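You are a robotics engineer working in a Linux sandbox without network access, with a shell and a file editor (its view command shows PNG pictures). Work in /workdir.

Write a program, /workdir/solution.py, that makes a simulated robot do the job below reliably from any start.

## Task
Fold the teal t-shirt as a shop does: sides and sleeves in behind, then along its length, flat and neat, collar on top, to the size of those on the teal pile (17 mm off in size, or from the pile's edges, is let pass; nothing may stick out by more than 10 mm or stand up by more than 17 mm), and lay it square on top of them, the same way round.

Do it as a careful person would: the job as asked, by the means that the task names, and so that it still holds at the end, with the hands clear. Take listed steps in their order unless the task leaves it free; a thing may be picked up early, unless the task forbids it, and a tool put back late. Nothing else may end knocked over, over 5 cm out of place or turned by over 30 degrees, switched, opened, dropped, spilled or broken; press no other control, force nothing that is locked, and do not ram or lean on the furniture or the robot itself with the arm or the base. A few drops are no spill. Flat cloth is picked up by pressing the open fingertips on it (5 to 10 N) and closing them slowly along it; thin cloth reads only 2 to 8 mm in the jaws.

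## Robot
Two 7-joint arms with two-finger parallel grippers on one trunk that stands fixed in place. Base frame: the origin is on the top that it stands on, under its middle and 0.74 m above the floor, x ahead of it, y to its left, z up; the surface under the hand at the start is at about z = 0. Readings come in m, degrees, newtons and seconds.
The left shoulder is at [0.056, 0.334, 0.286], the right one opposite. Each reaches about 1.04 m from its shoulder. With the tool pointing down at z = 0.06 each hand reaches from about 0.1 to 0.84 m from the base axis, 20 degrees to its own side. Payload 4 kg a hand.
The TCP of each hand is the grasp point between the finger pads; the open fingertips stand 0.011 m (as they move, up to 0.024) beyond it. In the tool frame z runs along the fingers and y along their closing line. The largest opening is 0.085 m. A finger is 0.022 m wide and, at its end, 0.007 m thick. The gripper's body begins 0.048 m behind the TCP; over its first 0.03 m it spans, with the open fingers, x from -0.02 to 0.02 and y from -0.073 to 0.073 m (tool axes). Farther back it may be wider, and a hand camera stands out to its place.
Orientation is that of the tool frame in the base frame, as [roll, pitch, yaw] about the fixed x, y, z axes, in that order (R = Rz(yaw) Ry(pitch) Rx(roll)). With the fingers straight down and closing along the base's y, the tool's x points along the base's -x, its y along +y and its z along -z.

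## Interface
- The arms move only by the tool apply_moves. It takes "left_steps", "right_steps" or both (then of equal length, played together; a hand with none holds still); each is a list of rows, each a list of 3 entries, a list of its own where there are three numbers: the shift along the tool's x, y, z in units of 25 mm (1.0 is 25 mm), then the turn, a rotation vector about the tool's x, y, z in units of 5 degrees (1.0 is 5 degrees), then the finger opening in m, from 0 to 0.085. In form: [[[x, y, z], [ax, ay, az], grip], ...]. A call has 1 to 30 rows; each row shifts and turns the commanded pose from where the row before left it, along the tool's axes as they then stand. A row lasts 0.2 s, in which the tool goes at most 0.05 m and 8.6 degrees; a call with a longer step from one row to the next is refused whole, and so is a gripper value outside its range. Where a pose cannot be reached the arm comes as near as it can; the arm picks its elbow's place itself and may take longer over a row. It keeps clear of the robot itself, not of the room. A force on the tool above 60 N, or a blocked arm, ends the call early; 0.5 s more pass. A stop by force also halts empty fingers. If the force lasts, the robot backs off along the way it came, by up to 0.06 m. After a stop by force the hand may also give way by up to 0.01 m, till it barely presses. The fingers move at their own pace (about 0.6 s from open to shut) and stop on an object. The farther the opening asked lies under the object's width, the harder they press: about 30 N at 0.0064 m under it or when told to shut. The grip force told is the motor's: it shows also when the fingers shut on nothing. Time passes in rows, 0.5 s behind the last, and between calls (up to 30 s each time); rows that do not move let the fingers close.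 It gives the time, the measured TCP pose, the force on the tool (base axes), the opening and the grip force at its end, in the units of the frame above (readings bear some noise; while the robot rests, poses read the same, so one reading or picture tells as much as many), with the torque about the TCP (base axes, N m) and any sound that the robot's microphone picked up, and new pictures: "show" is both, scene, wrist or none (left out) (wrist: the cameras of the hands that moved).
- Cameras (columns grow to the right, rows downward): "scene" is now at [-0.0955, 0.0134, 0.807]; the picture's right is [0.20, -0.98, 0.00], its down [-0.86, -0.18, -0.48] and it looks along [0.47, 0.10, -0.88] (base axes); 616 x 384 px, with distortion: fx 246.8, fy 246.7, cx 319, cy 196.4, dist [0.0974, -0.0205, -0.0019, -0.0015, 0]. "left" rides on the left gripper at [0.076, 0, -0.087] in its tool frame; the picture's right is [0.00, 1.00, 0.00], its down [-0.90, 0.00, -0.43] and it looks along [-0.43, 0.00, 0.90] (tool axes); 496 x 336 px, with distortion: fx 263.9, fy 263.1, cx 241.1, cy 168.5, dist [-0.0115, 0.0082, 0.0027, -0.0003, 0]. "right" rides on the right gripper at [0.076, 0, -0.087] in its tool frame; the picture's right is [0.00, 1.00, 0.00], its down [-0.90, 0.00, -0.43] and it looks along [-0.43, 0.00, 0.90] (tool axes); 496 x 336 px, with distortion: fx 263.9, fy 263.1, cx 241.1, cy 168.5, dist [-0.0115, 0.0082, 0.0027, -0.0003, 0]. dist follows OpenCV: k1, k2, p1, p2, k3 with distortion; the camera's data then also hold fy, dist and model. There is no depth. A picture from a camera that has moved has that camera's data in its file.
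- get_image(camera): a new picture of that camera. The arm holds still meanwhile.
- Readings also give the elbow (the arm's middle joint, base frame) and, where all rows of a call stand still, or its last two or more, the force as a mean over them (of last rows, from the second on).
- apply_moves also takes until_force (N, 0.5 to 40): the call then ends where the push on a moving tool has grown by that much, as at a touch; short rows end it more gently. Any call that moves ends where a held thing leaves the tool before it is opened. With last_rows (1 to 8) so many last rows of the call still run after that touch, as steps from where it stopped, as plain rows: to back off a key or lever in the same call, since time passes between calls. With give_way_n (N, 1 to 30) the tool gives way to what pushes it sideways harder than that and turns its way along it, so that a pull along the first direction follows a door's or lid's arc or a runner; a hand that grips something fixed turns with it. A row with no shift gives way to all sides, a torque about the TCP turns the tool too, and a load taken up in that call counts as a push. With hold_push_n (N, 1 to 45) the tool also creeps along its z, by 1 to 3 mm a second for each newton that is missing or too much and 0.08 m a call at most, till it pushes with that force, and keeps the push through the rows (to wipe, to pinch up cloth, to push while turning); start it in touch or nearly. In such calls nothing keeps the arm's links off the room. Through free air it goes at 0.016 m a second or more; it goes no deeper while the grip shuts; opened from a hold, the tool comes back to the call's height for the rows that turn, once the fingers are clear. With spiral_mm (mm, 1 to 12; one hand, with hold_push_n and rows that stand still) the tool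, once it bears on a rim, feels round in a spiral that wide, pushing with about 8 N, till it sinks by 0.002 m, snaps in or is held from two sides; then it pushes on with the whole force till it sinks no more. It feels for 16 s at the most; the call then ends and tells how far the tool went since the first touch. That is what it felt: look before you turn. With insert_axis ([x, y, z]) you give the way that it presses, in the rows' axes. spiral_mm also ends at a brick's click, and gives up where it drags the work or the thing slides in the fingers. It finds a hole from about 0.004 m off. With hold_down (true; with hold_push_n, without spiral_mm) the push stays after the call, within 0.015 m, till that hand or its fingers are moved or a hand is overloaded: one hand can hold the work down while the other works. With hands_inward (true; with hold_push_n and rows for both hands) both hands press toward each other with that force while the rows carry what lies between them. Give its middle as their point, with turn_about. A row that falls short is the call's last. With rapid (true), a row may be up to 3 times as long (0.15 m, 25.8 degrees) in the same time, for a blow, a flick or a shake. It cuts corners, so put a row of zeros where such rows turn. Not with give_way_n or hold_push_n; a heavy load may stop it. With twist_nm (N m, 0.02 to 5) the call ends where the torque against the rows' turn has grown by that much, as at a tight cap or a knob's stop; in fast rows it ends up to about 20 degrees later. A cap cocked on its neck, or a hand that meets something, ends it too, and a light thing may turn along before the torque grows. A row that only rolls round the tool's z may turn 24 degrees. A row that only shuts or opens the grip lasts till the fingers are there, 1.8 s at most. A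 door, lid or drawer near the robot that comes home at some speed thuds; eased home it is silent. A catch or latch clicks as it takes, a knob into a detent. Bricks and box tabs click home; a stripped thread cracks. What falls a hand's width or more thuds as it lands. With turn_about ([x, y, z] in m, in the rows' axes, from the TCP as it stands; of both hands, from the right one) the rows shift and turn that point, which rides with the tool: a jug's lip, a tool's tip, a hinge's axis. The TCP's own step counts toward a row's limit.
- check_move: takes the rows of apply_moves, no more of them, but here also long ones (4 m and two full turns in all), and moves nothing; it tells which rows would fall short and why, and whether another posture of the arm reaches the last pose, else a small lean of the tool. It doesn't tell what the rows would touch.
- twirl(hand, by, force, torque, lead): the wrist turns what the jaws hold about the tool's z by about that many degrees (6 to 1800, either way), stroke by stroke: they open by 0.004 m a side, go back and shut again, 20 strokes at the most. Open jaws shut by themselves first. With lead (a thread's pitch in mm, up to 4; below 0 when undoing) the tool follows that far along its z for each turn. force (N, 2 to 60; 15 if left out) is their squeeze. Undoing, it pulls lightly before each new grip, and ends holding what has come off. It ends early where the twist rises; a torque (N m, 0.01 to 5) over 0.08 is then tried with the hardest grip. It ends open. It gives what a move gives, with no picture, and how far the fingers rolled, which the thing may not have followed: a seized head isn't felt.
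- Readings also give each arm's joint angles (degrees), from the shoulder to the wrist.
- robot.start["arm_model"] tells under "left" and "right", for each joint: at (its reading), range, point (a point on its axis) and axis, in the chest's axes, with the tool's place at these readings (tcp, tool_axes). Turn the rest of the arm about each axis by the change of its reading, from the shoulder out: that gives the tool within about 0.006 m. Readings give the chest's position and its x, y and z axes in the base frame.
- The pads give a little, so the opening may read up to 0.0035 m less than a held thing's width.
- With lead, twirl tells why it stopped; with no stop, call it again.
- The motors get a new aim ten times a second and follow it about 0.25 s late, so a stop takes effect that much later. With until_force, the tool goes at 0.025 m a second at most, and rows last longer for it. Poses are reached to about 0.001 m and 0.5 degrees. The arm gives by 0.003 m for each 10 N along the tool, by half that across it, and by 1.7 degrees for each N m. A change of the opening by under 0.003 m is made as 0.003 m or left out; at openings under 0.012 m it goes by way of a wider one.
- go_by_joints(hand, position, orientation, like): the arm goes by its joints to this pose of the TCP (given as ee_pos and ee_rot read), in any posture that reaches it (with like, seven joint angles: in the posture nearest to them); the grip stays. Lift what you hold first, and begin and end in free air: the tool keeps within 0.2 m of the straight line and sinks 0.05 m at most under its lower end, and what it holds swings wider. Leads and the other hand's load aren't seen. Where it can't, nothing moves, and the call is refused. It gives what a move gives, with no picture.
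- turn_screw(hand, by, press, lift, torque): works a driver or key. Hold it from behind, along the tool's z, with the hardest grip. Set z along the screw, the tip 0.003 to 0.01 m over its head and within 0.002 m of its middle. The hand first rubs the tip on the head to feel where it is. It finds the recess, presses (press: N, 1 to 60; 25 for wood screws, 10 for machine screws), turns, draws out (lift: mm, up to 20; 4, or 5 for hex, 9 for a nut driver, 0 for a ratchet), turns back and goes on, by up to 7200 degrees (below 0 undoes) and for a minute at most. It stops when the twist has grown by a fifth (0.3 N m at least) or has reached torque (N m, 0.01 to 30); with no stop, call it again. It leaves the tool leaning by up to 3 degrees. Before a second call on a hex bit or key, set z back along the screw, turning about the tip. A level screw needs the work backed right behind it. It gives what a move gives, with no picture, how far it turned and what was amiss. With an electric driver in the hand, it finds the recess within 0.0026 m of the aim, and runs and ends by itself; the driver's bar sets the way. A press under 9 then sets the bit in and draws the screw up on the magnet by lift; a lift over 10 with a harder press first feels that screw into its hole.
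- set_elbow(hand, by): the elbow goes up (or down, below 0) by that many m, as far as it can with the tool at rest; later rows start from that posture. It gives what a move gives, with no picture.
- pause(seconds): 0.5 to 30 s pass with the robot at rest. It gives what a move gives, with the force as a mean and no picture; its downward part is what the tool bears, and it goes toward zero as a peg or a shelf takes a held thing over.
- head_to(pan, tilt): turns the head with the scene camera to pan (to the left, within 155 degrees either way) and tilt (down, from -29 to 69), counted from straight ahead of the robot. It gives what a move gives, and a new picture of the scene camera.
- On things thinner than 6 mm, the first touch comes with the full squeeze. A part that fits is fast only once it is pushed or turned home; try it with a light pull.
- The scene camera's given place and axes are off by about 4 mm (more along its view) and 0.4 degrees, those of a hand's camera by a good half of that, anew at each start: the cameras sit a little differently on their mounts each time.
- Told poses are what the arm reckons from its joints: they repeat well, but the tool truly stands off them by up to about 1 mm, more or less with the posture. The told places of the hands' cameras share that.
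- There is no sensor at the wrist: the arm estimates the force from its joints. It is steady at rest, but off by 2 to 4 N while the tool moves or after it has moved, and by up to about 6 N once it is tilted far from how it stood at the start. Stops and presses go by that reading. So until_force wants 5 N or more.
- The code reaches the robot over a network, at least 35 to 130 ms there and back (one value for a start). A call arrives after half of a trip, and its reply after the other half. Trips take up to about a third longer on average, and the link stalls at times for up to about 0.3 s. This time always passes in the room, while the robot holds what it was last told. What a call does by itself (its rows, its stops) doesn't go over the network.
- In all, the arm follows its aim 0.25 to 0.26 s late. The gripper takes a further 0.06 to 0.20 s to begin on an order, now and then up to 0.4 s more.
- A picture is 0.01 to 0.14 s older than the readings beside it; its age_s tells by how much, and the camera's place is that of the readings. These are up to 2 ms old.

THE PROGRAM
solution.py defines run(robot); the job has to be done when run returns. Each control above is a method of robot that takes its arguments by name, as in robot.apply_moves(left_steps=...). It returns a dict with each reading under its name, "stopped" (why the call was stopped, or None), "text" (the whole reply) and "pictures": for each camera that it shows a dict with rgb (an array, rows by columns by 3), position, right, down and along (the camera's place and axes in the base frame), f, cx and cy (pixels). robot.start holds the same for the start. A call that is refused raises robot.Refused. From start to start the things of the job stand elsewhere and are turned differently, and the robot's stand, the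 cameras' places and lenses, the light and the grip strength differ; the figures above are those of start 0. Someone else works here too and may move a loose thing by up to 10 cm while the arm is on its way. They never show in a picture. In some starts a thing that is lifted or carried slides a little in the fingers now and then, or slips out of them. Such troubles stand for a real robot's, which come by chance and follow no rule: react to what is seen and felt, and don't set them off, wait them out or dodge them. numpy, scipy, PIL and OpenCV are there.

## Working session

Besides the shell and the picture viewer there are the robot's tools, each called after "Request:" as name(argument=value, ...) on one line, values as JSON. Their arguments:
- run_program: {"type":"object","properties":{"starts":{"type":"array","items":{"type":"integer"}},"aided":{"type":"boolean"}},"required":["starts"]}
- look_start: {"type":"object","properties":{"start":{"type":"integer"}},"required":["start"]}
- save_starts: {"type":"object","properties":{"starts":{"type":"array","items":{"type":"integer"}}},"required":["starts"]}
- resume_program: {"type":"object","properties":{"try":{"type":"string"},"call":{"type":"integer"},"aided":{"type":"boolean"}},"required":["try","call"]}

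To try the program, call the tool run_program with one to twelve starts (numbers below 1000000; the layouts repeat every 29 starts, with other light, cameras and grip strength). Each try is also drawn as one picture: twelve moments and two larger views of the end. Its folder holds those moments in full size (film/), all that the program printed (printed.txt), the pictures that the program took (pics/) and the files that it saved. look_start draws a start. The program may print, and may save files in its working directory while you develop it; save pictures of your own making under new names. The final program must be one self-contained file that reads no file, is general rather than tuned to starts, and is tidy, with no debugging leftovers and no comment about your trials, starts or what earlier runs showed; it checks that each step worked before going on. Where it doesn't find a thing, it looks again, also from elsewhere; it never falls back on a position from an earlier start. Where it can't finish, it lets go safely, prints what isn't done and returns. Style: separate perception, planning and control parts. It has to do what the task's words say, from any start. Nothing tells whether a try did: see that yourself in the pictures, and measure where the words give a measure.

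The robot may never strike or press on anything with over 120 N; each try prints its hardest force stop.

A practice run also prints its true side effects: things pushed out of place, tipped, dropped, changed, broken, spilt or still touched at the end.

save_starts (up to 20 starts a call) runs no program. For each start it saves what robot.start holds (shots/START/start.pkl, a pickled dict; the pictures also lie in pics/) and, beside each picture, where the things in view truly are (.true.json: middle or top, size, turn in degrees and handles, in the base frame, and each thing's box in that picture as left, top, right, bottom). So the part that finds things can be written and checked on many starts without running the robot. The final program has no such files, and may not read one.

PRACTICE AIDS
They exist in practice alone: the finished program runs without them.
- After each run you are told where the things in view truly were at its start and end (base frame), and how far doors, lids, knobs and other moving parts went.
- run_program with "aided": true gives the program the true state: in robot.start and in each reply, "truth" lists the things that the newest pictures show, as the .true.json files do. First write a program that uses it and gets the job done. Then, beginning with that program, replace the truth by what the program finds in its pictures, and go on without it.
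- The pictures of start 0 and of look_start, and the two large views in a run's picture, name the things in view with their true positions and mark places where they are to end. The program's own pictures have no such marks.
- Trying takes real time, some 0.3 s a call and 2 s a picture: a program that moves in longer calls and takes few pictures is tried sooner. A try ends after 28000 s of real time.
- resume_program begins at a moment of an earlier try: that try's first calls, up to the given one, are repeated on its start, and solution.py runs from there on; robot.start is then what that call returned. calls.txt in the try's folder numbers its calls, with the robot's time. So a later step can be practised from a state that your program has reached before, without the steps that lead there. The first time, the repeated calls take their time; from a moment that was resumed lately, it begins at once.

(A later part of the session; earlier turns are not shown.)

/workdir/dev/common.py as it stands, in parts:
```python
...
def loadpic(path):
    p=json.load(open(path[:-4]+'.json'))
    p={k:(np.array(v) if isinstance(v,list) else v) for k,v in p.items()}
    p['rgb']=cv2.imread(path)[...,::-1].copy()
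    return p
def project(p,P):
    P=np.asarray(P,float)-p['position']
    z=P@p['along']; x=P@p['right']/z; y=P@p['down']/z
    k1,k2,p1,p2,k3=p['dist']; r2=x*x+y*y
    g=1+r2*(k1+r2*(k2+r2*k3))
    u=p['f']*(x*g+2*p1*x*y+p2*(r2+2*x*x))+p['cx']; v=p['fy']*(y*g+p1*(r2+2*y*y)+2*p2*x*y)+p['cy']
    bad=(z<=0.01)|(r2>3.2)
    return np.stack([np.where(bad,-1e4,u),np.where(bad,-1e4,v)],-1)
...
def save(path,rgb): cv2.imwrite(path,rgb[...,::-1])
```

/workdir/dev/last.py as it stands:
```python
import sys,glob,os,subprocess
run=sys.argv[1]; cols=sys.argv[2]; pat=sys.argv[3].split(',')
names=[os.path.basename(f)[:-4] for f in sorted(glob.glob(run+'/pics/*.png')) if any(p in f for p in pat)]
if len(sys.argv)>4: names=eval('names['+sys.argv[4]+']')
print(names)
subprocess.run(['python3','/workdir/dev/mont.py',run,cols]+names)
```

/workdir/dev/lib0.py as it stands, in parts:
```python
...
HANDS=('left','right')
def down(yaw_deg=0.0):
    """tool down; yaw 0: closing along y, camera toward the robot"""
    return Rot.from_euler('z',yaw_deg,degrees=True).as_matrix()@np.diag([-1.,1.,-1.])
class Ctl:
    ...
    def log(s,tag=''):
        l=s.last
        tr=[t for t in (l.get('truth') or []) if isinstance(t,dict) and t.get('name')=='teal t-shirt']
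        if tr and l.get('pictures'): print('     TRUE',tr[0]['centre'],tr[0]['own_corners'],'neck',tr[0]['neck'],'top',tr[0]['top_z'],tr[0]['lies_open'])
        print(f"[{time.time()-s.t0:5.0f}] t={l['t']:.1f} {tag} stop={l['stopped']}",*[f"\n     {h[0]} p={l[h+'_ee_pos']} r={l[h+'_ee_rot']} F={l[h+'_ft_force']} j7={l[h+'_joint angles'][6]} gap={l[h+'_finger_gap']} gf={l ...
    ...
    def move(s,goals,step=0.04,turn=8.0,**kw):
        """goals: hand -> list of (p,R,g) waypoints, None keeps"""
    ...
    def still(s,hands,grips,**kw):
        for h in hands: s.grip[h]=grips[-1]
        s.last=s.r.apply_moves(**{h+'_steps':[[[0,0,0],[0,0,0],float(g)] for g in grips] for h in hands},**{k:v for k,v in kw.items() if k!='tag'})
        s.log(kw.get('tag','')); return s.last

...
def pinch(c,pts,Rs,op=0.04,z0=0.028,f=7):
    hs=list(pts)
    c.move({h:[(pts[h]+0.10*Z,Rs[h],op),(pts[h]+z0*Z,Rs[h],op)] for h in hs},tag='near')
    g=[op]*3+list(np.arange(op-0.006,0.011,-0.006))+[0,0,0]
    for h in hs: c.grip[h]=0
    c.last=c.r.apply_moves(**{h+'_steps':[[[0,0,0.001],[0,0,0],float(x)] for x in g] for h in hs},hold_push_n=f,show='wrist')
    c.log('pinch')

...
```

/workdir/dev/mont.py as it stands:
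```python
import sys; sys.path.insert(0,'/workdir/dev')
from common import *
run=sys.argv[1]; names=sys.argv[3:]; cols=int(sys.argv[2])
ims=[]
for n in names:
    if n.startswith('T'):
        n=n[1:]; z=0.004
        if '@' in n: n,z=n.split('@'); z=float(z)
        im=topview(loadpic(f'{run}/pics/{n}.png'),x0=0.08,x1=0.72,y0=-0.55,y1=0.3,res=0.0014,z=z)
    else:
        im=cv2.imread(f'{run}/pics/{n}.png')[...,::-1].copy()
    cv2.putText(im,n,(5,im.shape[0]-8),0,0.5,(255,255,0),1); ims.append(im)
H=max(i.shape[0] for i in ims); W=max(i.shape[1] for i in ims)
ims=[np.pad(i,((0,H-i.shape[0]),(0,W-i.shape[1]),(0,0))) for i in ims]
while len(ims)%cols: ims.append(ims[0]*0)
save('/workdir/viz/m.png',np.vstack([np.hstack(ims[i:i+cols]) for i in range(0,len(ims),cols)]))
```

Request:
resume_program(try="008_start6", call=34, aided=true)

```text
start 6: the program ran to its end; ended at 123 s after 15 calls; force stops 0; side effects: none; picture: runs/009_start6/film.png
truly, at the start (base frame, m): teal t-shirt middle [0.384, 0.017, 0.002], its own corners (two of the hem, then the upper outer ends) [[0.615, -0.15, 0.002], [0.616, 0.183, 0.002], [0.27, 0.269, 0.003], [0.269, -0.235, 0.003]], the middle of its top edge [0.181, 0.017, 0.002], 100% lying open; folded teal t-shirt middle [0.383, -0.374, 0.031], turned 94.0 degrees; dye lot cards box middle [0.565, 0.385, 0.03], turned -90.0 degrees; folded teal t-shirt middle [0.371, -0.38, 0.01], turned 91.0 degrees; purple shade leaf middle [0.386, 0.495, 0.016], turned -91.0 degrees; orange shade leaf middle [0.312, 0.495, 0.016], turned -89.0 degrees; leaf rest middle [0.275, 0.495, 0.007], turned -90.0 degrees; blue shade leaf middle [0.238, 0.495, 0.016], turned -93.0 degrees
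truly, at the end (base frame, m): teal t-shirt middle [0.376, -0.365, 0.061], its own corners (two of the hem, then the upper outer ends) [[0.312, -0.39, 0.043], [0.326, -0.348, 0.043], [0.279, -0.294, 0.033], [0.312, -0.359, 0.047]], the middle of its top edge [0.287, -0.328, 0.043], 25% lying open; dye lot cards box middle [0.565, 0.385, 0.03], turned -90.0 degrees; purple shade leaf middle [0.386, 0.495, 0.016], turned -91.0 degrees; orange shade leaf middle [0.312, 0.495, 0.016], turned -89.0 degrees; leaf rest middle [0.275, 0.495, 0.007], turned -90.0 degrees; blue shade leaf middle [0.238, 0.495, 0.016], turned -93.0 degrees; folded teal t-shirt middle [0.383, -0.374, 0.031], turned 94.0 degrees; folded teal t-shirt middle [0.371, -0.38, 0.01], turned 91.0 degrees; leaflet middle [0.559, 0.73, 0.133], turned -90.0 degrees
ne 
     l p=[0.4195, 0.3307, 0.1598] r=[-179.8, 35.0, 90.0] F=[1.0, 0.0, 2.3] j7=-27.2 gap=0.0849 gf=0.1 
     r p=[0.4943, 0.02, 0.1498] r=[-179.8, -0.1, -90.0] F=[-0.3, 0.7, -0.1] j7=-105.4 gap=0.0037 gf=40.2
     TRUE [0.381, 0.025, 0.183] [[0.425, 0.002, 0.062], [0.437, 0.057, 0.07], [0.398, 0.071, 0.091], [0.371, 0.042, 0.148]] neck [0.353, 0.061, 0.096] top 0.312 0.13
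[   78] t=108.9 lift stop=None 
     l p=[0.4195, 0.3307, 0.1598] r=[-179.8, 35.0, 90.0] F=[1.0, -0.1, 2.3] j7=-27.2 gap=0.0849 gf=0.1 
     r p=[0.385, 0.0195, 0.3111] r=[179.9, 0.1, -90.1] F=[-1.2, -0.5, -0.2] j7=-118.5 gap=0.0037 gf=40.5
     TRUE [0.252, -0.379, 0.159] [[0.31, -0.389, 0.043], [0.301, -0.349, 0.048], [0.263, -0.328, 0.061], [0.243, -0.362, 0.122]] neck [0.229, -0.345, 0.072] top 0.29 0.13
[   97] t=113.0 over stop=None 
     l p=[0.4195, 0.3307, 0.1598] r=[-179.8, 35.0, 90.0] F=[1.0, -0.1, 2.2] j7=-27.2 gap=0.0849 gf=0.1 
     r p=[0.253, -0.3833, 0.2889] r=[-179.9, 0.2, -86.4] F=[-1.4, 0.9, -0.5] j7=-119.1 gap=0.0037 gf=40.8
     TRUE [0.378, -0.365, 0.062] [[0.312, -0.39, 0.043], [0.326, -0.348, 0.043], [0.279, -0.293, 0.034], [0.314, -0.358, 0.049]] neck [0.288, -0.328, 0.043] top 0.091 0.24
[  122] t=117.0 lay stop=None 
     l p=[0.4196, 0.3307, 0.1599] r=[-179.9, 35.0, 90.0] F=[1.0, 0.0, 2.3] j7=-27.2 gap=0.0849 gf=0.2 
     r p=[0.4774, -0.3658, 0.0862] r=[179.8, 0.1, -85.8] F=[-2.5, 0.0, 1.6] j7=-127.2 gap=0.0037 gf=40.3
[  128] t=118.3 open stop=None 
     l p=[0.4196, 0.3307, 0.1599] r=[-179.9, 35.0, 90.0] F=[1.0, 0.0, 2.3] j7=-27.2 gap=0.0849 gf=0.0 
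     r p=[0.4775, -0.366, 0.0867] r=[179.9, 0.0, -85.5] F=[-2.0, -0.4, 0.9] j7=-126.9 gap=0.0357 gf=0.0
     TRUE [0.376, -0.365, 0.061] [[0.312, -0.39, 0.043], [0.326, -0.348, 0.043], [0.279, -0.294, 0.033], [0.312, -0.359, 0.047]] neck [0.287, -0.328, 0.043] top 0.09 0.25
[  136] t=120.0 above stop=None 
     l p=[0.4195, 0.3307, 0.1598] r=[-179.8, 35.0, 90.0] F=[0.9, -0.1, 2.2] j7=-27.2 gap=0.0849 gf=0.1 
     r p=[0.4771, -0.3665, 0.2918] r=[179.9, -0.1, -85.9] F=[-0.8, 0.6, 0.6] j7=-111.7 gap=0.0849 gf=0.0
     TRUE [0.376, -0.365, 0.061] [[0.312, -0.39, 0.043], [0.326, -0.348, 0.043], [0.279, -0.294, 0.033], [0.312, -0.359, 0.047]] neck [0.287, -0.328, 0.043] top 0.09 0.25
[  139] t=122.9 away stop=None 
     l p=[0.4196, 0.3307, 0.1599] r=[-179.9, 35.0, 90.0] F=[0.9, 0.0, 2.2] j7=-27.2 gap=0.0849 gf=0.0 
     r p=[0.4497, -0.3004, 0.3] r=[-179.9, 0.0, 0.1] F=[-0.9, 0.2, 1.8] j7=-52.1 gap=0.0849 gf=0.0
```

```bash
cd /workdir; R=$(ls -d runs/* | tail -1); head -12 $R/printed.txt | cut -c1-200; tail -1 $R/calls.txt; python3 dev/last.py $R 4 _left.png,_right.png 2:; python3 -c "
import cv2; i=cv2.imread('viz/m.png'); cv2.imwrite('viz/m.png',cv2.resize(i,None,fx=.7,fy=.7,interpolation=cv2.INTER_AREA))"
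```

```text
[    2] t=94.7 swap stop=None 
     l p=[0.4198, 0.3305, 0.1601] r=[-179.8, 35.1, 90.2] F=[1.0, 0.0, 2.2] j7=-27.3 gap=0.0849 gf=0.1 
     r p=[0.5004, -0.1001, 0.1995] r=[-180.0, -0.3, -90.3] F=[-1.9, 0.6, -0.3] j7=-94.4 gap=0.0605 gf=0.1
[    5] t=96.6 near stop=None 
     l p=[0.4196, 0.3307, 0.1599] r=[-179.9, 35.0, 90.0] F=[1.0, 0.0, 2.3] j7=-27.2 gap=0.0849 gf=0.0 
     r p=[0.5351, 0.0199, 0.04] r=[179.9, 0.1, -90.1] F=[-0.1, -0.2, 0.0] j7=-100.9 gap=0.0605 gf=0.1
     TRUE [0.462, 0.022, 0.012] [[0.368, -0.039, 0.021], [0.369, 0.098, 0.007], [0.422, 0.037, 0.005], [0.417, 0.021, 0.006]] neck [0.349, 0.02, 0.002] top 0.038 0.29
[   38] t=102.6 pinch stop=None 
     l p=[0.4195, 0.3307, 0.1599] r=[-179.9, 35.0, 90.0] F=[1.0, 0.0, 2.3] j7=-27.2 gap=0.0849 gf=0.1 
     r p=[0.5356, 0.0206, 0.0281] r=[180.0, 0.5, -89.9] F=[-1.9, 0.7, 6.2] j7=-100.2 gap=0.0037 gf=40.5
     TRUE [0.518, 0.024, 0.013] [[0.421, -0.031, 0.021], [0.428, 0.106, 0.007], [0.477, 0.041, 0.005], [0.472, 0.026, 0.005]] neck [0.407, 0.029, 0.002] top 0.043 0.29
[   52] t=104.7 drag stop=None 
49 122.9 s apply_moves
['054_right', '056_left', '057_right', '058_left', '059_right', '060_left', '061_right', '062_left', '063_right', '064_right', '066_right', '067_right']
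```

View /workdir/viz/m.png

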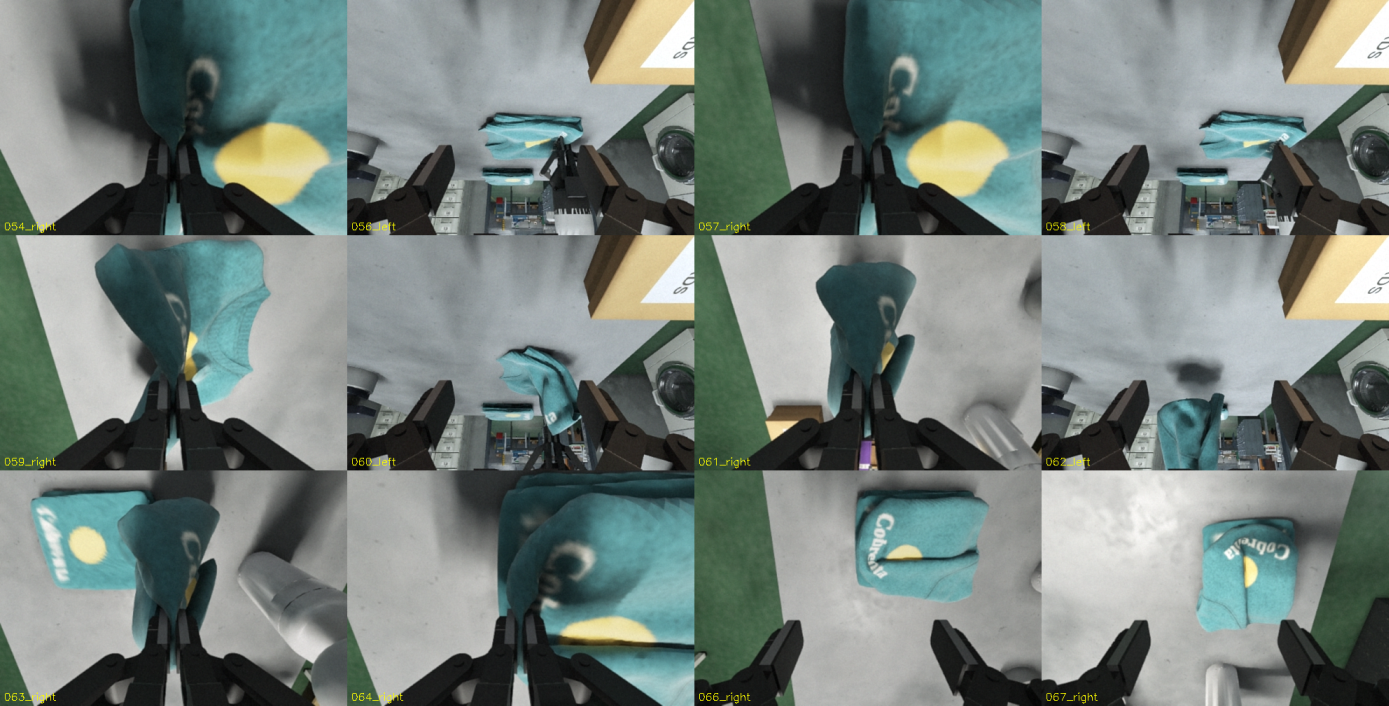

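```bash
cd /workdir; cat dev/lib0.py > solution.py; cat >> solution.py <<'E'
def hold(yaw,th,ph):
    return Rot.from_euler('z',yaw,degrees=True).as_matrix()@Rot.from_euler('y',ph,degrees=True).as_matrix()@Rot.from_euler('x',-th,degrees=True).as_matrix()@down(90)
def tcp(tip,R):
    return tip-T*R[:,2]+0.011*R[2,0]*Z*np.sign(R[2,0])
def run(robot):
    c=Ctl(robot)
    Rs={'left':hold(0,45,0),'right':hold(0,0,0)}
    c.move({'left':((0.42,0.18,0.2),Rs['left'],0.05),'right':((0.42,-0.12,0.2),Rs['right'],0.05)},tag='swap')
    P={'left':tcp(np.array([0.393,0.018+0.068,0]),Rs['left'])-T*Z,'right':np.array([0.393,0.018-0.07,0])}
    pinch(c,P,Rs,op=0.05,z0=0.031)
    def go(ws,**k):
        g={}
        for h,sg,th in(('left',1,45),('right',-1,0)):
            g[h]=[]
            for p,yaw,ph in ws:
                a=np.radians(yaw); v=np.array([-np.sin(a),np.cos(a),0]); R=hold(yaw,th,ph)
                g[h].append((tcp(p+sg*0.069*v,R),R,k.get('g',0)))
        k.pop('g',0); c.move(g,**k)
    M=np.array([0.393,0.017,0])
    go([(M+0.28*Z,0,0)],step=0.025,tag='lift',show='both')
    a=np.radians(4); u=np.array([np.cos(a),np.sin(a),0])
    C=np.array([0.383,-0.374,0.042]); E=C+u*(0.1145-0.015)
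    go([(E-0.225*u+0.245*Z,4,0)],step=0.025,tag='over',show='both')
    go([(E-0.225*u+0.22*Z,4,0),(E-0.025*u+0.02*Z,4,20),(E+0.02*Z,4,20)],step=0.02,tag='lay',show='both')
    c.still(HANDS,[0.03],tag='open')
    go([(E+0.03*u+0.04*Z,4,20),(E+0.03*u+0.2*Z,4,0)],g=0.03,tag='up',show='both')
    c.move({'left':((0.4,-0.05,0.12),Rot.from_euler('x',-50,degrees=True).as_matrix()@down(90),0.085),'right':((0.42,-0.37,0.3),down(180),0.085)},show='both',tag='away')
E
python3 - <<'E'
s=open('/workdir/solution.py').read()
s=s.replace("Rot.from_euler('y',ph,degrees=True)","Rot.from_euler('y',ph,degrees=True)")
open('/workdir/solution.py','w').write(s)
from scipy.spatial.transform import Rotation as Rot
print(Rot.from_euler('y',20,degrees=True).apply([0,0,-1]))
E
```

```text
[-0.34202014  0.         -0.93969262]
```

Request:
resume_program(try="006_start6", call=25, aided=true)

```text
start 6: the program ran to its end; ended at 94 s after 9 calls; force stops 0; side effects: none; picture: runs/010_start6/film.png
truly, at the start (base frame, m): teal t-shirt middle [0.384, 0.017, 0.002], its own corners (two of the hem, then the upper outer ends) [[0.615, -0.15, 0.002], [0.616, 0.183, 0.002], [0.27, 0.269, 0.003], [0.269, -0.235, 0.003]], the middle of its top edge [0.181, 0.017, 0.002], 100% lying open; folded teal t-shirt middle [0.383, -0.374, 0.031], turned 94.0 degrees; dye lot cards box middle [0.565, 0.385, 0.03], turned -90.0 degrees; folded teal t-shirt middle [0.371, -0.38, 0.01], turned 91.0 degrees; purple shade leaf middle [0.386, 0.495, 0.016], turned -91.0 degrees; orange shade leaf middle [0.312, 0.495, 0.016], turned -89.0 degrees; leaf rest middle [0.275, 0.495, 0.007], turned -90.0 degrees; blue shade leaf middle [0.238, 0.495, 0.016], turned -93.0 degrees
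truly, at the end (base frame, m): teal t-shirt middle [0.403, -0.367, 0.052], its own corners (two of the hem, then the upper outer ends) [[0.308, -0.451, 0.052], [0.291, -0.295, 0.047], [0.353, -0.365, 0.052], [0.353, -0.364, 0.054]], the middle of its top edge [0.294, -0.376, 0.043], 32% lying open; folded teal t-shirt middle [0.383, -0.374, 0.031], turned 94.0 degrees; folded teal t-shirt middle [0.371, -0.38, 0.01], turned 91.0 degrees
[0.3925, 0.0974, 0.0284] r=[179.5, -45.1, -90.1] F=[0.3, 0.7, 9.3] j7=161.2 gap=0.0069 gf=15.2 
     r p=[0.3939, -0.052, 0.0286] r=[-179.6, 0.0, -90.0] F=[-1.1, -1.7, 7.7] j7=-90.5 gap=0.0071 gf=16.3
     TRUE [0.389, 0.021, 0.194] [[0.395, -0.05, 0.081], [0.386, 0.092, 0.086], [0.407, 0.023, 0.136], [0.386, 0.024, 0.144]] neck [0.358, 0.025, 0.092] top 0.301 0.11
[   89] t=80.0 lift stop=None 
     l p=[0.3927, 0.1028, 0.3028] r=[179.9, -44.5, -89.6] F=[1.4, 1.0, 0.9] j7=108.9 gap=0.0069 gf=14.2 
     r p=[0.3928, -0.0527, 0.3024] r=[180.0, 0.1, -89.8] F=[-1.7, -0.3, 0.3] j7=-109.9 gap=0.0071 gf=16.5
     TRUE [0.253, -0.378, 0.203] [[0.261, -0.448, 0.089], [0.244, -0.308, 0.096], [0.27, -0.376, 0.145], [0.251, -0.374, 0.152]] neck [0.22, -0.376, 0.101] top 0.309 0.11
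[  110] t=84.0 over stop=None 
     l p=[0.2515, -0.2982, 0.3123] r=[179.9, -45.0, -86.2] F=[1.2, 0.4, 0.7] j7=34.3 gap=0.0069 gf=13.9 
     r p=[0.2623, -0.4511, 0.311] r=[179.7, 0.2, -86.1] F=[-0.5, 1.3, 0.9] j7=-105.0 gap=0.0071 gf=15.7
     TRUE [0.403, -0.368, 0.053] [[0.308, -0.451, 0.052], [0.291, -0.295, 0.047], [0.353, -0.365, 0.053], [0.354, -0.364, 0.055]] neck [0.295, -0.376, 0.043] top 0.083 0.3
[  140] t=88.4 lay stop=None 
     l p=[0.4823, -0.2799, 0.086] r=[152.9, -41.8, -66.8] F=[0.7, -0.7, 1.0] j7=60.1 gap=0.0069 gf=14.3 
     r p=[0.4963, -0.4359, 0.0849] r=[160.2, -0.5, -86.0] F=[-1.1, 1.3, 1.4] j7=-111.8 gap=0.0071 gf=16.1
[  146] t=89.7 open stop=None 
     l p=[0.4823, -0.2801, 0.0859] r=[153.0, -41.8, -66.8] F=[0.6, -0.3, 0.8] j7=60.1 gap=0.0297 gf=0.1 
     r p=[0.4962, -0.4358, 0.0859] r=[160.3, -0.5, -86.0] F=[-1.2, 1.1, 0.1] j7=-111.8 gap=0.0299 gf=0.1
     TRUE [0.403, -0.367, 0.052] [[0.308, -0.451, 0.052], [0.291, -0.295, 0.047], [0.353, -0.365, 0.052], [0.353, -0.364, 0.054]] neck [0.294, -0.376, 0.043] top 0.073 0.32
[  152] t=91.5 up stop=None 
     l p=[0.506, -0.2787, 0.2669] r=[179.9, -45.2, -86.4] F=[1.0, 0.5, -0.4] j7=52.6 gap=0.0297 gf=0.0 
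     r p=[0.5176, -0.435, 0.266] r=[179.7, -0.1, -85.8] F=[-1.1, -0.3, 0.4] j7=-106.7 gap=0.0299 gf=0.1
     TRUE [0.403, -0.367, 0.052] [[0.308, -0.451, 0.052], [0.291, -0.295, 0.047], [0.353, -0.365, 0.052], [0.353, -0.364, 0.054]] neck [0.294, -0.376, 0.043] top 0.073 0.32
[  155] t=94.4 away stop=None 
     l p=[0.3987, -0.0505, 0.1205] r=[-179.8, -50.0, -89.9] F=[-0.2, 1.1, 1.0] j7=82.4 gap=0.0851 gf=0.0 
     r p=[0.4197, -0.3698, 0.2999] r=[-179.8, -0.3, -0.2] F=[-0.7, -0.5, 0.3] j7=-47.3 gap=0.0851 gf=0.1
```

```bash
cd /workdir; R=$(ls -d runs/* | tail -1); head -12 $R/printed.txt | cut -c1-200; tail -1 $R/calls.txt; python3 dev/last.py $R 4 _left.png,_right.png 2:; python3 -c "
import cv2; i=cv2.imread('viz/m.png'); cv2.imwrite('viz/m.png',cv2.resize(i,None,fx=.75,fy=.75,interpolation=cv2.INTER_AREA))"
```

```text
[    2] t=66.0 swap stop=None 
     l p=[0.4198, 0.1802, 0.2006] r=[-179.5, -45.1, -90.3] F=[2.1, 1.1, 2.5] j7=129.3 gap=0.0504 gf=0.1 
     r p=[0.4202, -0.1197, 0.2008] r=[179.9, -0.1, -90.3] F=[-1.1, 0.4, 1.1] j7=-95.1 gap=0.0499 gf=0.1
[    6] t=67.8 near stop=None 
     l p=[0.3921, 0.1028, 0.0308] r=[179.7, -45.1, -90.0] F=[0.3, 1.6, 1.6] j7=161.0 gap=0.0504 gf=0.0 
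     r p=[0.3929, -0.052, 0.0306] r=[-179.8, -0.2, -90.1] F=[-1.1, -0.8, 0.6] j7=-91.1 gap=0.0499 gf=0.1
     TRUE [0.384, 0.018, 0.006] [[0.589, -0.038, 0.002], [0.578, 0.085, 0.002], [0.289, -0.018, 0.001], [0.288, 0.06, 0.005]] neck [0.205, 0.016, 0.002] top 0.029 0.51
[   67] t=77.0 pinch stop=None 
     l p=[0.3925, 0.0974, 0.0284] r=[179.5, -45.1, -90.1] F=[0.3, 0.7, 9.3] j7=161.2 gap=0.0069 gf=15.2 
     r p=[0.3939, -0.052, 0.0286] r=[-179.6, 0.0, -90.0] F=[-1.1, -1.7, 7.7] j7=-90.5 gap=0.0071 gf=16.3
     TRUE [0.389, 0.021, 0.194] [[0.395, -0.05, 0.081], [0.386, 0.092, 0.086], [0.407, 0.023, 0.136], [0.386, 0.024, 0.144]] neck [0.358, 0.025, 0.092] top 0.301 0.11
[   89] t=80.0 lift stop=None 
34 94.4 s apply_moves
['042_left', '042_right', '044_left', '044_right', '045_left', '045_right', '046_left', '046_right', '048_left', '048_right', '049_left', '049_right']
```

View /workdir/viz/m.png

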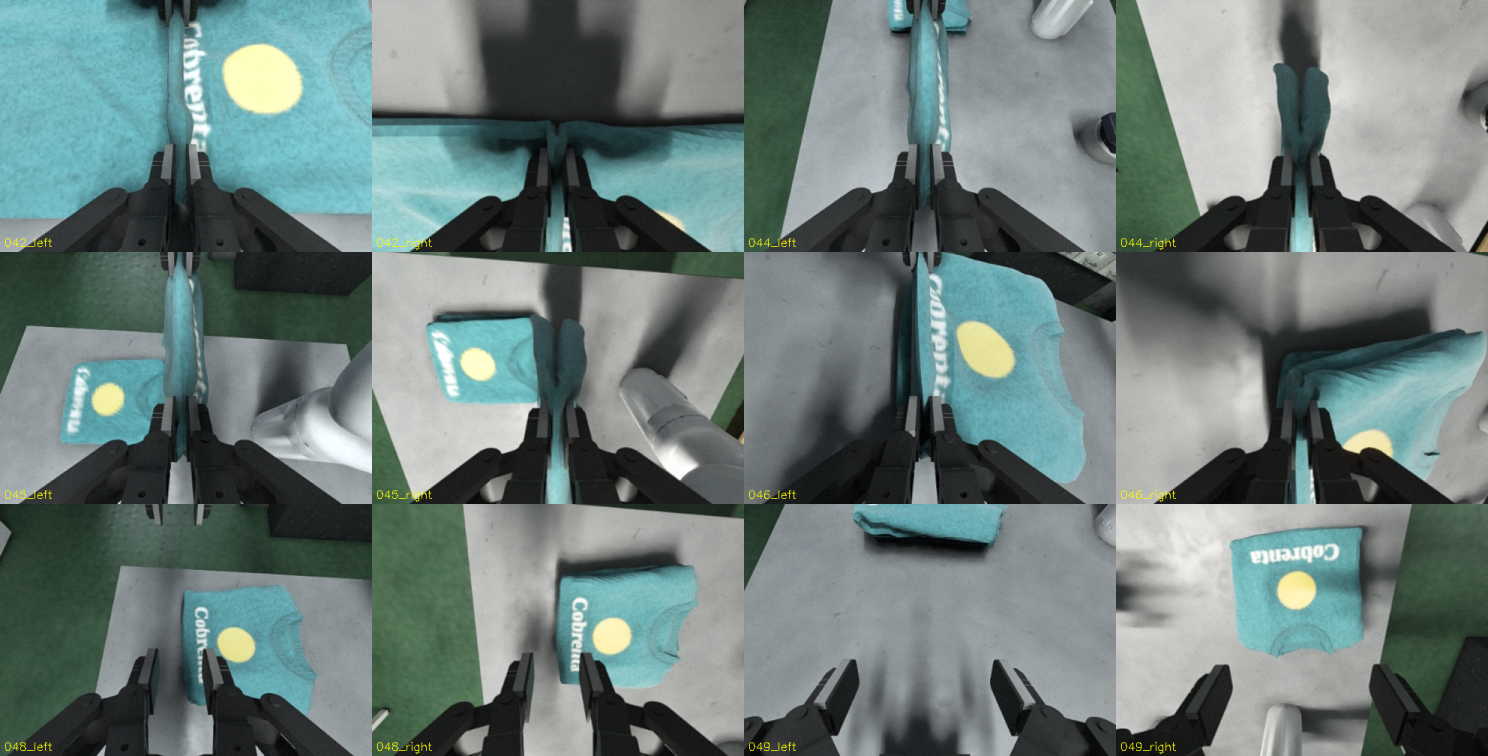

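```bash
cd /workdir; cat >> dev/common.py <<'E'
def pileview(p,C,yaw,z,res=0.0006,half=0.16,size=(0.229,0.189)):
    a=np.radians(yaw-90); u=np.array([np.cos(a),np.sin(a),0]); v=np.array([-u[1],u[0],0])
    s=np.arange(half,-half,-res); U,V=np.meshgrid(s,s,indexing='ij')
    P=np.array([C[0],C[1],z])+U[...,None]*u+V[...,None]*v
    uv=project(p,P).astype(np.float32)
    im=cv2.remap(p['rgb'],uv[...,0],uv[...,1],cv2.INTER_CUBIC)
    f=lambda x:int(round((half-x)/res))
    cv2.rectangle(im,(f(size[1]/2),f(size[0]/2)),(f(-size[1]/2),f(-size[0]/2)),(255,0,0),1)
    return im
E
python3 -c "
import sys; sys.path.insert(0,'dev')
from common import *
C=(0.383,-0.374)
a=[pileview(loadpic('runs/010_start6/pics/'+n+'.png'),C,94,z) for n,z in(('049_right',0.064),('048_right',0.064))]
a.append(pileview(loadpic('runs/006_start6/pics/034_right.png'),C,94,0.04))
b=[cv2.resize(loadpic('runs/010_start6/pics/049_left.png')['rgb'][:100,120:380],None,fx=3,fy=3,interpolation=cv2.INTER_CUBIC), cv2.resize(loadpic('runs/009_start6/pics/056_left.png')['rgb'][160:260,120:380],None,fx=3,fy=3,interpolation=cv2.INTER_CUBIC)[::-1,::-1]]
b[0]=b[0][::-1,::-1]
a=np.hstack(a); b=np.hstack(b); b=np.pad(b,((0,0),(0,a.shape[1]-b.shape[1]),(0,0)))
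save('viz/a.png',np.vstack([a,b]))
"
```

```text
(no output)
```

View /workdir/viz/a.png

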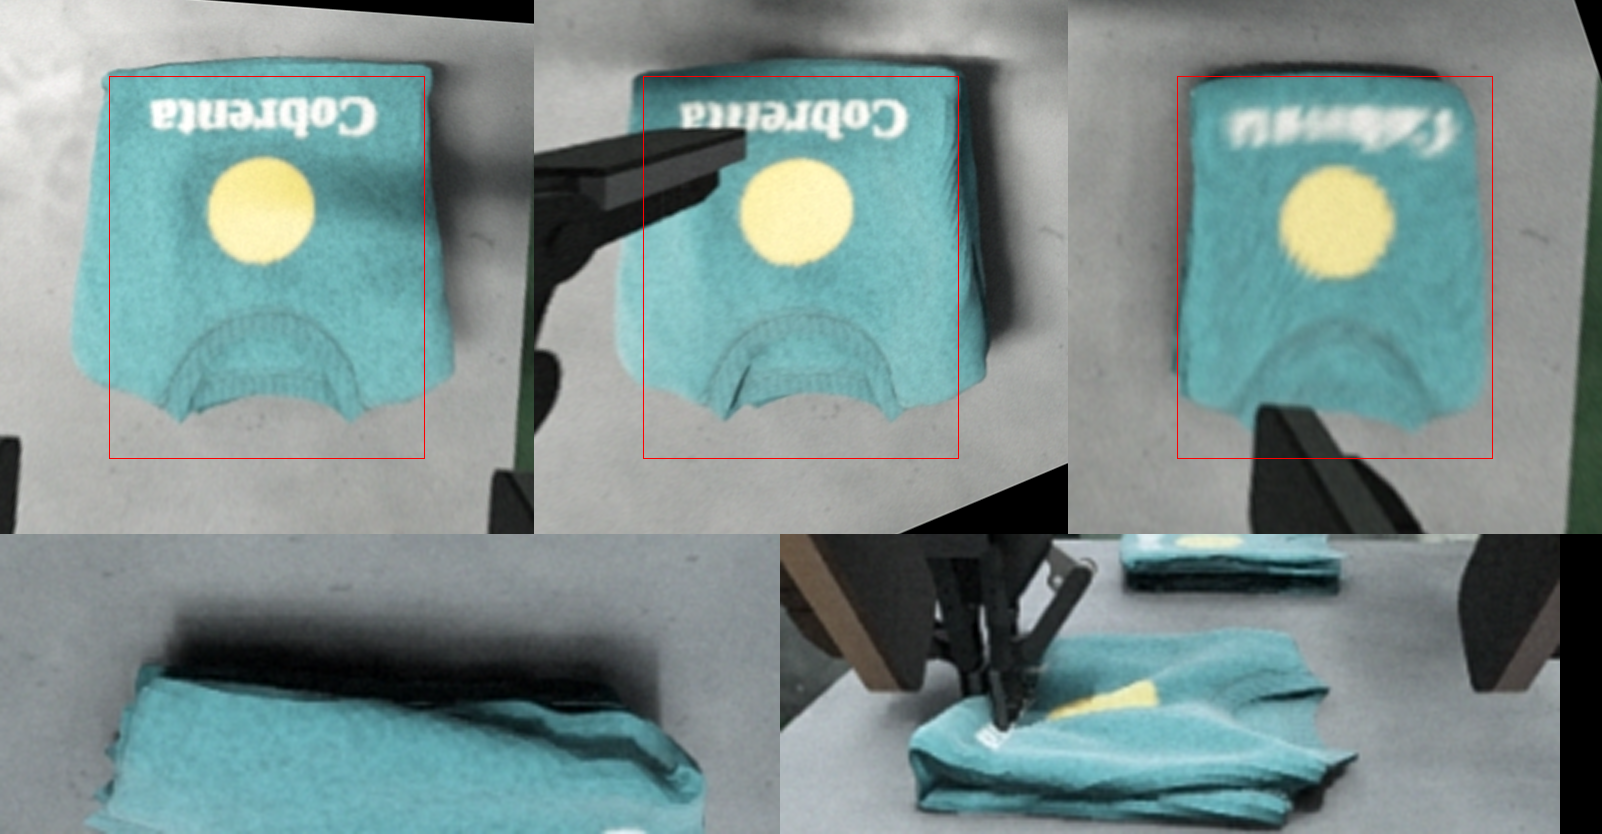

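```bash
cd /workdir; cat >> dev/lib0.py <<'E'
def hold(yaw,th,ph):
    return Rot.from_euler('z',yaw,degrees=True).as_matrix()@Rot.from_euler('y',ph,degrees=True).as_matrix()@Rot.from_euler('x',-th,degrees=True).as_matrix()@down(90)
def tcp(tip,R):
    return tip-T*R[:,2]+0.011*abs(R[2,0])*Z
def look_down(c,h,xy,z,yaw=180):
    R=Rot.from_euler('z',yaw-180,degrees=True).as_matrix()@Rot.from_euler('y',-25.5,degrees=True).as_matrix()@down(180)
    return (np.array([xy[0],xy[1],z])-R@np.array([0.076,0,-0.087]),R,0.085)
def third(c,M,C,pyaw,d=0.05,spread=0.0,op=0.05,thl=45,thr=0,lift=0.27,back=0.025):
    Rs={'left':hold(0,thl,0),'right':hold(0,thr,0)}
    c.move({'left':((M[0],M[1]+0.14,0.15),Rs['left'],op),'right':((M[0],M[1]-0.10,0.15),Rs['right'],op)},tag='swap')
    P={h:tcp(M+sg*d*Y,Rs[h])-T*Z for h,sg in(('left',1),('right',-1))}
    P['left']+=0.004*Y
    pinch(c,P,Rs,op=op,z0=0.028)
    def go(ws,g=0,**k):
        G={}
        for h,sg,th in(('left',1,thl),('right',-1,thr)):
            G[h]=[]
            for p,yaw,ph in ws:
                a=np.radians(yaw); v=np.array([-np.sin(a),np.cos(a),0]); R=hold(yaw,th,ph)
                G[h].append((tcp(p+sg*(d+spread)*v,R),R,g))
        c.move(G,**k)
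    a=np.radians(pyaw); u=np.array([np.cos(a),np.sin(a),0])
    E=C+u*(0.1145-back)
    go([(M+lift*Z,0,0),(E-0.215*u+0.24*Z,pyaw,0)],step=0.03,tag='over',show='wrist')
    go([(E-0.215*u+0.21*Z,pyaw,0),(E-0.025*u+0.02*Z,pyaw,20),(E+0.02*Z,pyaw,20)],step=0.025,tag='lay')
    c.still(HANDS,[0.03],tag='open')
    go([(E+0.03*u+0.04*Z,pyaw,20),(E+0.03*u+0.2*Z,pyaw,0)],g=0.03,tag='up')
    c.move({'left':((0.4,-0.1,0.1),Rot.from_euler('x',-65,degrees=True).as_matrix()@down(90),0.085),'right':look_down(c,'right',C-0.05*X,0.42)},show='wrist',tag='away')
E
sed -i "s/hold_push_n=f,show='wrist')/hold_push_n=f)/" dev/lib0.py
cat dev/lib0.py > solution.py; cat >> solution.py <<'E'
def run(robot):
    c=Ctl(robot)
    third(c,np.array([0.393,0.02,0]),np.array([0.383,-0.374,0.042]),4,d=0.048)
E
cat > dev/res.py <<'E'
import sys,glob; sys.path.insert(0,'/workdir/dev')
from common import *
runs=sys.argv[1:] or [sorted(glob.glob('/workdir/runs/*'))[-1]]
out=[]
for R in runs:
    r=sorted(glob.glob(R+'/pics/*_right.png')); l=sorted(glob.glob(R+'/pics/*_left.png'))
    im=pileview(loadpic(r[-1]),(0.383,-0.374),94,0.058,res=0.0008)
    raw=pileview(loadpic(r[-1]),(0.383,-0.374),94,0.058,res=0.001,size=(1,1)).astype(float)
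    m=((raw[...,1:].min(-1)-raw[...,0])/(raw[...,1:].max(-1)+10)>0.22)
    print(R,[ (160-i,160-np.where(m[i])[0][0],160-np.where(m[i])[0][-1]) for i in range(60,241,30) if m[i].any()].__repr__().replace('np.int64',''), 160-np.where(m.any(1))[0][[0,-1]])
    o=[cv2.resize(loadpic(x)['rgb'],(590,400)) for x in (l[-1],l[-2])]
    o[0]=o[0][::-1,::-1]
    out.append(np.hstack([im[:400,:400]]+o))
save('/workdir/viz/a.png',np.vstack(out))
E
```

```text
(no output)
```

Request:
resume_program(try="006_start6", call=25, aided=true)

```text
start 6: the program ran to its end; ended at 95 s after 8 calls; force stops 0; side effects: none; picture: runs/011_start6/film.png
truly, at the start (base frame, m): teal t-shirt middle [0.384, 0.017, 0.002], its own corners (two of the hem, then the upper outer ends) [[0.615, -0.15, 0.002], [0.616, 0.183, 0.002], [0.27, 0.269, 0.003], [0.269, -0.235, 0.003]], the middle of its top edge [0.181, 0.017, 0.002], 100% lying open; folded teal t-shirt middle [0.383, -0.374, 0.031], turned 94.0 degrees; dye lot cards box middle [0.565, 0.385, 0.03], turned -90.0 degrees; folded teal t-shirt middle [0.371, -0.38, 0.01], turned 91.0 degrees; purple shade leaf middle [0.386, 0.495, 0.016], turned -91.0 degrees; orange shade leaf middle [0.312, 0.495, 0.016], turned -89.0 degrees; leaf rest middle [0.275, 0.495, 0.007], turned -90.0 degrees; blue shade leaf middle [0.238, 0.495, 0.016], turned -93.0 degrees
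truly, at the end (base frame, m): teal t-shirt middle [0.393, -0.374, 0.054], its own corners (two of the hem, then the upper outer ends) [[0.292, -0.466, 0.041], [0.308, -0.313, 0.062], [0.349, -0.37, 0.056], [0.36, -0.376, 0.05]], the middle of its top edge [0.286, -0.373, 0.046], 31% lying open; folded teal t-shirt middle [0.383, -0.374, 0.031], turned 94.0 degrees; folded teal t-shirt middle [0.371, -0.38, 0.01], turned 91.0 degrees
[    2] t=66.1 swap stop=None 
     l p=[0.3935, 0.1607, 0.1502] r=[-179.9, -45.1, -90.3] F=[1.2, 1.1, 1.8] j7=134.9 gap=0.0504 gf=0.1 
     r p=[0.3927, -0.0794, 0.1499] r=[-179.6, -0.4, -90.1] F=[-1.3, 0.7, 1.7] j7=-97.8 gap=0.0499 gf=0.1
[    6] t=67.8 near stop=None 
     l p=[0.3929, 0.0883, 0.028] r=[179.8, -45.2, -89.8] F=[0.8, 1.3, 1.8] j7=153.9 gap=0.0504 gf=0.0 
     r p=[0.3928, -0.0279, 0.0279] r=[179.9, 0.1, -90.0] F=[-1.6, -1.3, 0.9] j7=-93.5 gap=0.0499 gf=0.1
[   69] t=77.0 pinch stop=None 
     l p=[0.3927, 0.0849, 0.0284] r=[-179.9, -45.3, -90.1] F=[0.5, 0.6, 8.9] j7=153.9 gap=0.0064 gf=18.4 
     r p=[0.3932, -0.0274, 0.0278] r=[-179.9, 0.3, -90.2] F=[-0.7, 0.7, 7.4] j7=-93.5 gap=0.006 gf=11.7
     TRUE [0.259, -0.385, 0.194] [[0.266, -0.453, 0.078], [0.264, -0.319, 0.084], [0.257, -0.375, 0.131], [0.255, -0.387, 0.145]] neck [0.236, -0.384, 0.09] top 0.301 0.1
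[  109] t=83.2 over stop=None 
     l p=[0.2563, -0.32, 0.3009] r=[179.7, -44.4, -85.6] F=[0.1, 1.3, -0.1] j7=34.0 gap=0.0064 gf=16.5 
     r p=[0.2639, -0.4307, 0.3041] r=[179.7, -0.1, -85.7] F=[-0.9, 1.0, -0.2] j7=-108.0 gap=0.006 gf=11.0
[  138] t=87.7 lay stop=None 
     l p=[0.4728, -0.3034, 0.0856] r=[153.0, -41.8, -67.3] F=[0.5, 1.9, 0.9] j7=59.8 gap=0.006 gf=16.8 
     r p=[0.4831, -0.4159, 0.0856] r=[160.1, 0.0, -86.1] F=[-1.6, 1.5, 1.1] j7=-113.6 gap=0.006 gf=11.2
[  145] t=88.9 open stop=None 
     l p=[0.4728, -0.3035, 0.0857] r=[153.0, -41.8, -67.3] F=[0.6, 1.8, 0.9] j7=59.8 gap=0.0299 gf=0.1 
     r p=[0.4835, -0.4159, 0.0851] r=[160.1, 0.0, -86.1] F=[-0.7, 1.4, 0.8] j7=-113.6 gap=0.0299 gf=0.0
[  156] t=90.9 up stop=None 
     l p=[0.4981, -0.3002, 0.2667] r=[179.9, -44.9, -85.9] F=[1.0, 1.2, 1.1] j7=51.0 gap=0.0299 gf=0.0 
     r p=[0.5063, -0.4138, 0.266] r=[179.7, 0.0, -85.9] F=[-0.5, -0.5, 0.7] j7=-108.2 gap=0.0299 gf=0.0
     TRUE [0.393, -0.374, 0.054] [[0.292, -0.466, 0.041], [0.308, -0.313, 0.062], [0.349, -0.37, 0.056], [0.36, -0.376, 0.05]] neck [0.286, -0.373, 0.046] top 0.082 0.31
[  159] t=94.6 away stop=None 
     l p=[0.4005, -0.1007, 0.0995] r=[-179.6, -65.2, -90.5] F=[0.1, 2.5, 0.8] j7=92.1 gap=0.0851 gf=0.2 
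     r p=[0.3017, -0.3734, 0.3087] r=[-179.9, -25.4, 0.0] F=[0.5, -0.6, 1.1] j7=-62.6 gap=0.0851 gf=0.1
```

```bash
cd /workdir; python3 dev/res.py
```

```text
/workdir/runs/011_start6 [(100, (93), (-103)), (70, (92), (-102)), (40, (99), (-101)), (10, (106), (-104)), (-20, (111), (-110)), (-50, (115), (-114)), (-80, (108), (-105))] [ 113 -108]
```

View /workdir/viz/a.png

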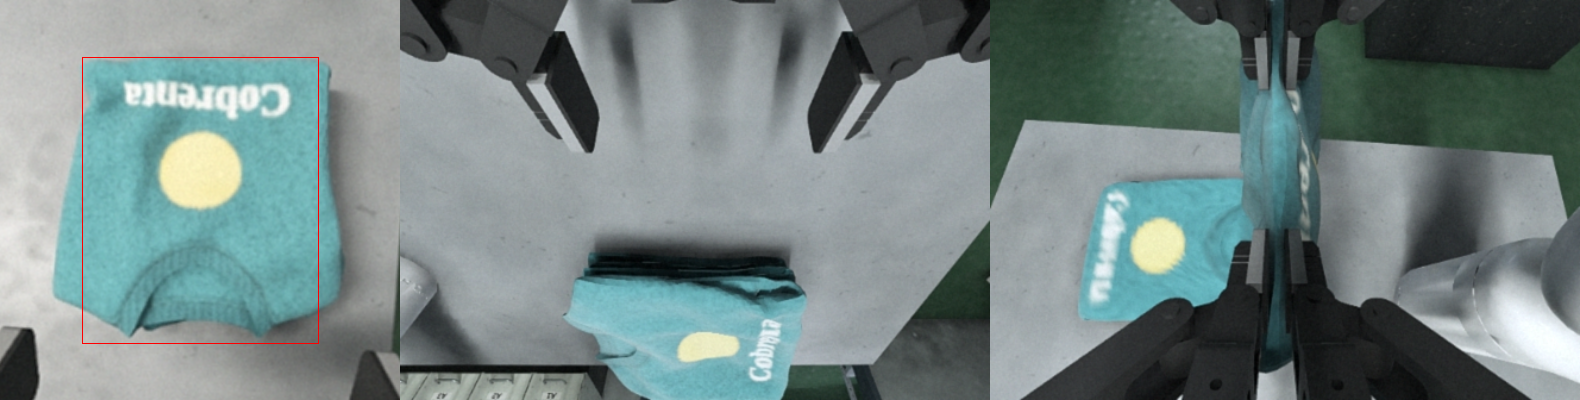

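```bash
cd /workdir; cat >> dev/lib0.py <<'E'
def ext(g): return 0.024-0.0568+np.sqrt(0.057**2-(g/2-0.0053)**2)
def pinch(c,pts,Rs,op=0.04,z0=0.028,f=7,dg=0.007):
    hs=list(pts)
    off={h:(T-ext(op))*Rs[h][:,2] for h in hs}
    c.move({h:[(pts[h]+off[h]+0.08*Z,Rs[h],op),(pts[h]+off[h]+z0*Z,Rs[h],op)] for h in hs},tag='near')
    g=[op]*3+list(np.arange(op-dg,0.011,-dg))+[0,0,0]
    e=-np.diff([ext(x) for x in [op]+g])/0.025
    for h in hs: c.grip[h]=0
    c.last=c.r.apply_moves(**{h+'_steps':[[[0,0,float(dz)+0.001],[0,0,0],float(x)] for x,dz in zip(g,e)] for h in hs},hold_push_n=f)
    c.log('pinch')
E
sed -i 's/pinch(c,P,Rs,op=op,z0=0.028)/pinch(c,P,Rs,op=op,z0=0.028,f=f)/; s/lift=0.27,back=0.025):/lift=0.27,back=0.025,f=7):/' dev/lib0.py
cat dev/lib0.py > solution.py; cat >> solution.py <<'E'
def run(robot):
    c=Ctl(robot)
    third(c,np.array([0.393,0.02,0]),np.array([0.383,-0.374,0.042]),4,d=0.052,op=0.085,f=10,back=0.04)
E
```

```text
(no output)
```

Request:
resume_program(try="006_start6", call=25, aided=true)

```text
start 6: the program ran to its end; ended at 92 s after 8 calls; force stops 0; side effects: none; picture: runs/012_start6/film.png
truly, at the start (base frame, m): teal t-shirt middle [0.384, 0.017, 0.002], its own corners (two of the hem, then the upper outer ends) [[0.615, -0.15, 0.002], [0.616, 0.183, 0.002], [0.27, 0.269, 0.003], [0.269, -0.235, 0.003]], the middle of its top edge [0.181, 0.017, 0.002], 100% lying open; folded teal t-shirt middle [0.383, -0.374, 0.031], turned 94.0 degrees; dye lot cards box middle [0.565, 0.385, 0.03], turned -90.0 degrees; folded teal t-shirt middle [0.371, -0.38, 0.01], turned 91.0 degrees; purple shade leaf middle [0.386, 0.495, 0.016], turned -91.0 degrees; orange shade leaf middle [0.312, 0.495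, 0.016], turned -89.0 degrees; leaf rest middle [0.275, 0.495, 0.007], turned -90.0 degrees; blue shade leaf middle [0.238, 0.495, 0.016], turned -93.0 degrees
truly, at the end (base frame, m): teal t-shirt middle [0.394, -0.375, 0.053], its own corners (two of the hem, then the upper outer ends) [[0.298, -0.484, 0.017], [0.286, -0.301, 0.049], [0.34, -0.377, 0.048], [0.348, -0.379, 0.061]], the middle of its top edge [0.289, -0.384, 0.045], 30% lying open; folded teal t-shirt middle [0.383, -0.374, 0.031], turned 94.0 degrees; folded teal t-shirt middle [0.371, -0.38, 0.01], turned 91.0 degrees
[    3] t=66.1 swap stop=None 
     l p=[0.3933, 0.1602, 0.1504] r=[-179.9, -45.3, -90.1] F=[1.3, 0.9, 2.2] j7=135.3 gap=0.0851 gf=0.1 
     r p=[0.3932, -0.0796, 0.1505] r=[-179.8, -0.3, -90.1] F=[-0.3, -0.4, 1.3] j7=-97.5 gap=0.0849 gf=0.1
[    6] t=67.7 near stop=None 
     l p=[0.3928, 0.084, 0.019] r=[-180.0, -44.9, -90.1] F=[0.5, 1.7, 4.5] j7=154.6 gap=0.0851 gf=0.0 
     r p=[0.3925, -0.0313, 0.0152] r=[179.9, 0.1, -89.9] F=[-1.2, -0.6, 4.8] j7=-92.0 gap=0.0851 gf=0.8
[   61] t=76.5 pinch stop=None 
     l p=[0.3938, 0.0874, 0.028] r=[-179.2, -45.2, -91.0] F=[1.8, 0.9, 15.2] j7=153.9 gap=0.0085 gf=16.7 
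     r p=[0.3925, -0.0302, 0.028] r=[180.0, 0.1, -90.1] F=[-2.3, 0.8, 9.7] j7=-93.4 gap=0.0087 gf=17.0
     TRUE [0.243, -0.387, 0.207] [[0.251, -0.471, 0.086], [0.233, -0.316, 0.097], [0.259, -0.374, 0.145], [0.238, -0.38, 0.163]] neck [0.219, -0.39, 0.105] top 0.311 0.1
[   93] t=81.9 over stop=None 
     l p=[0.2426, -0.3176, 0.2985] r=[179.5, -44.4, -85.3] F=[1.4, 0.6, 1.1] j7=32.3 gap=0.0076 gf=14.4 
     r p=[0.2473, -0.4389, 0.3007] r=[179.9, 0.4, -85.8] F=[-0.5, 0.4, 0.4] j7=-110.4 gap=0.0085 gf=16.5
[  115] t=85.5 lay stop=None 
     l p=[0.457, -0.2993, 0.0849] r=[152.6, -41.7, -67.0] F=[-0.1, -0.1, -0.3] j7=59.9 gap=0.0076 gf=13.6 
     r p=[0.4695, -0.4199, 0.0844] r=[160.0, -0.4, -86.0] F=[-1.1, -0.1, -0.4] j7=-115.8 gap=0.0085 gf=15.2
[  121] t=86.7 open stop=None 
     l p=[0.4573, -0.2994, 0.0849] r=[152.6, -41.7, -67.0] F=[0.1, -0.3, -0.1] j7=59.9 gap=0.0297 gf=0.0 
     r p=[0.4696, -0.4201, 0.0856] r=[160.1, -0.4, -86.0] F=[-0.1, 0.1, 0.1] j7=-115.8 gap=0.0304 gf=0.1
[  126] t=88.5 up stop=None 
     l p=[0.4835, -0.2979, 0.2658] r=[179.9, -44.7, -85.8] F=[1.5, -0.2, 1.3] j7=49.9 gap=0.0297 gf=0.0 
     r p=[0.491, -0.4189, 0.266] r=[-179.9, 0.1, -86.1] F=[-0.5, 0.5, 0.6] j7=-109.7 gap=0.0304 gf=0.1
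     TRUE [0.394, -0.375, 0.053] [[0.298, -0.484, 0.017], [0.286, -0.301, 0.049], [0.34, -0.377, 0.048], [0.348, -0.379, 0.061]] neck [0.289, -0.384, 0.045] top 0.081 0.3
[  129] t=91.5 away stop=None 
     l p=[0.3999, -0.1015, 0.1006] r=[179.9, -65.4, -89.8] F=[0.8, 0.6, -0.2] j7=89.9 gap=0.0851 gf=0.0 
     r p=[0.3023, -0.3749, 0.3086] r=[179.7, -25.7, 0.2] F=[0.2, -1.6, 1.2] j7=-64.7 gap=0.0851 gf=0.0
```

```bash
cd /workdir; python3 dev/res.py
```

```text
/workdir/runs/012_start6 [(100, (92), (-102)), (70, (91), (-101)), (40, (97), (-104)), (10, (97), (-107)), (-20, (104), (-109)), (-50, (109), (-110)), (-80, (110), (-105))] [ 113 -107]
```

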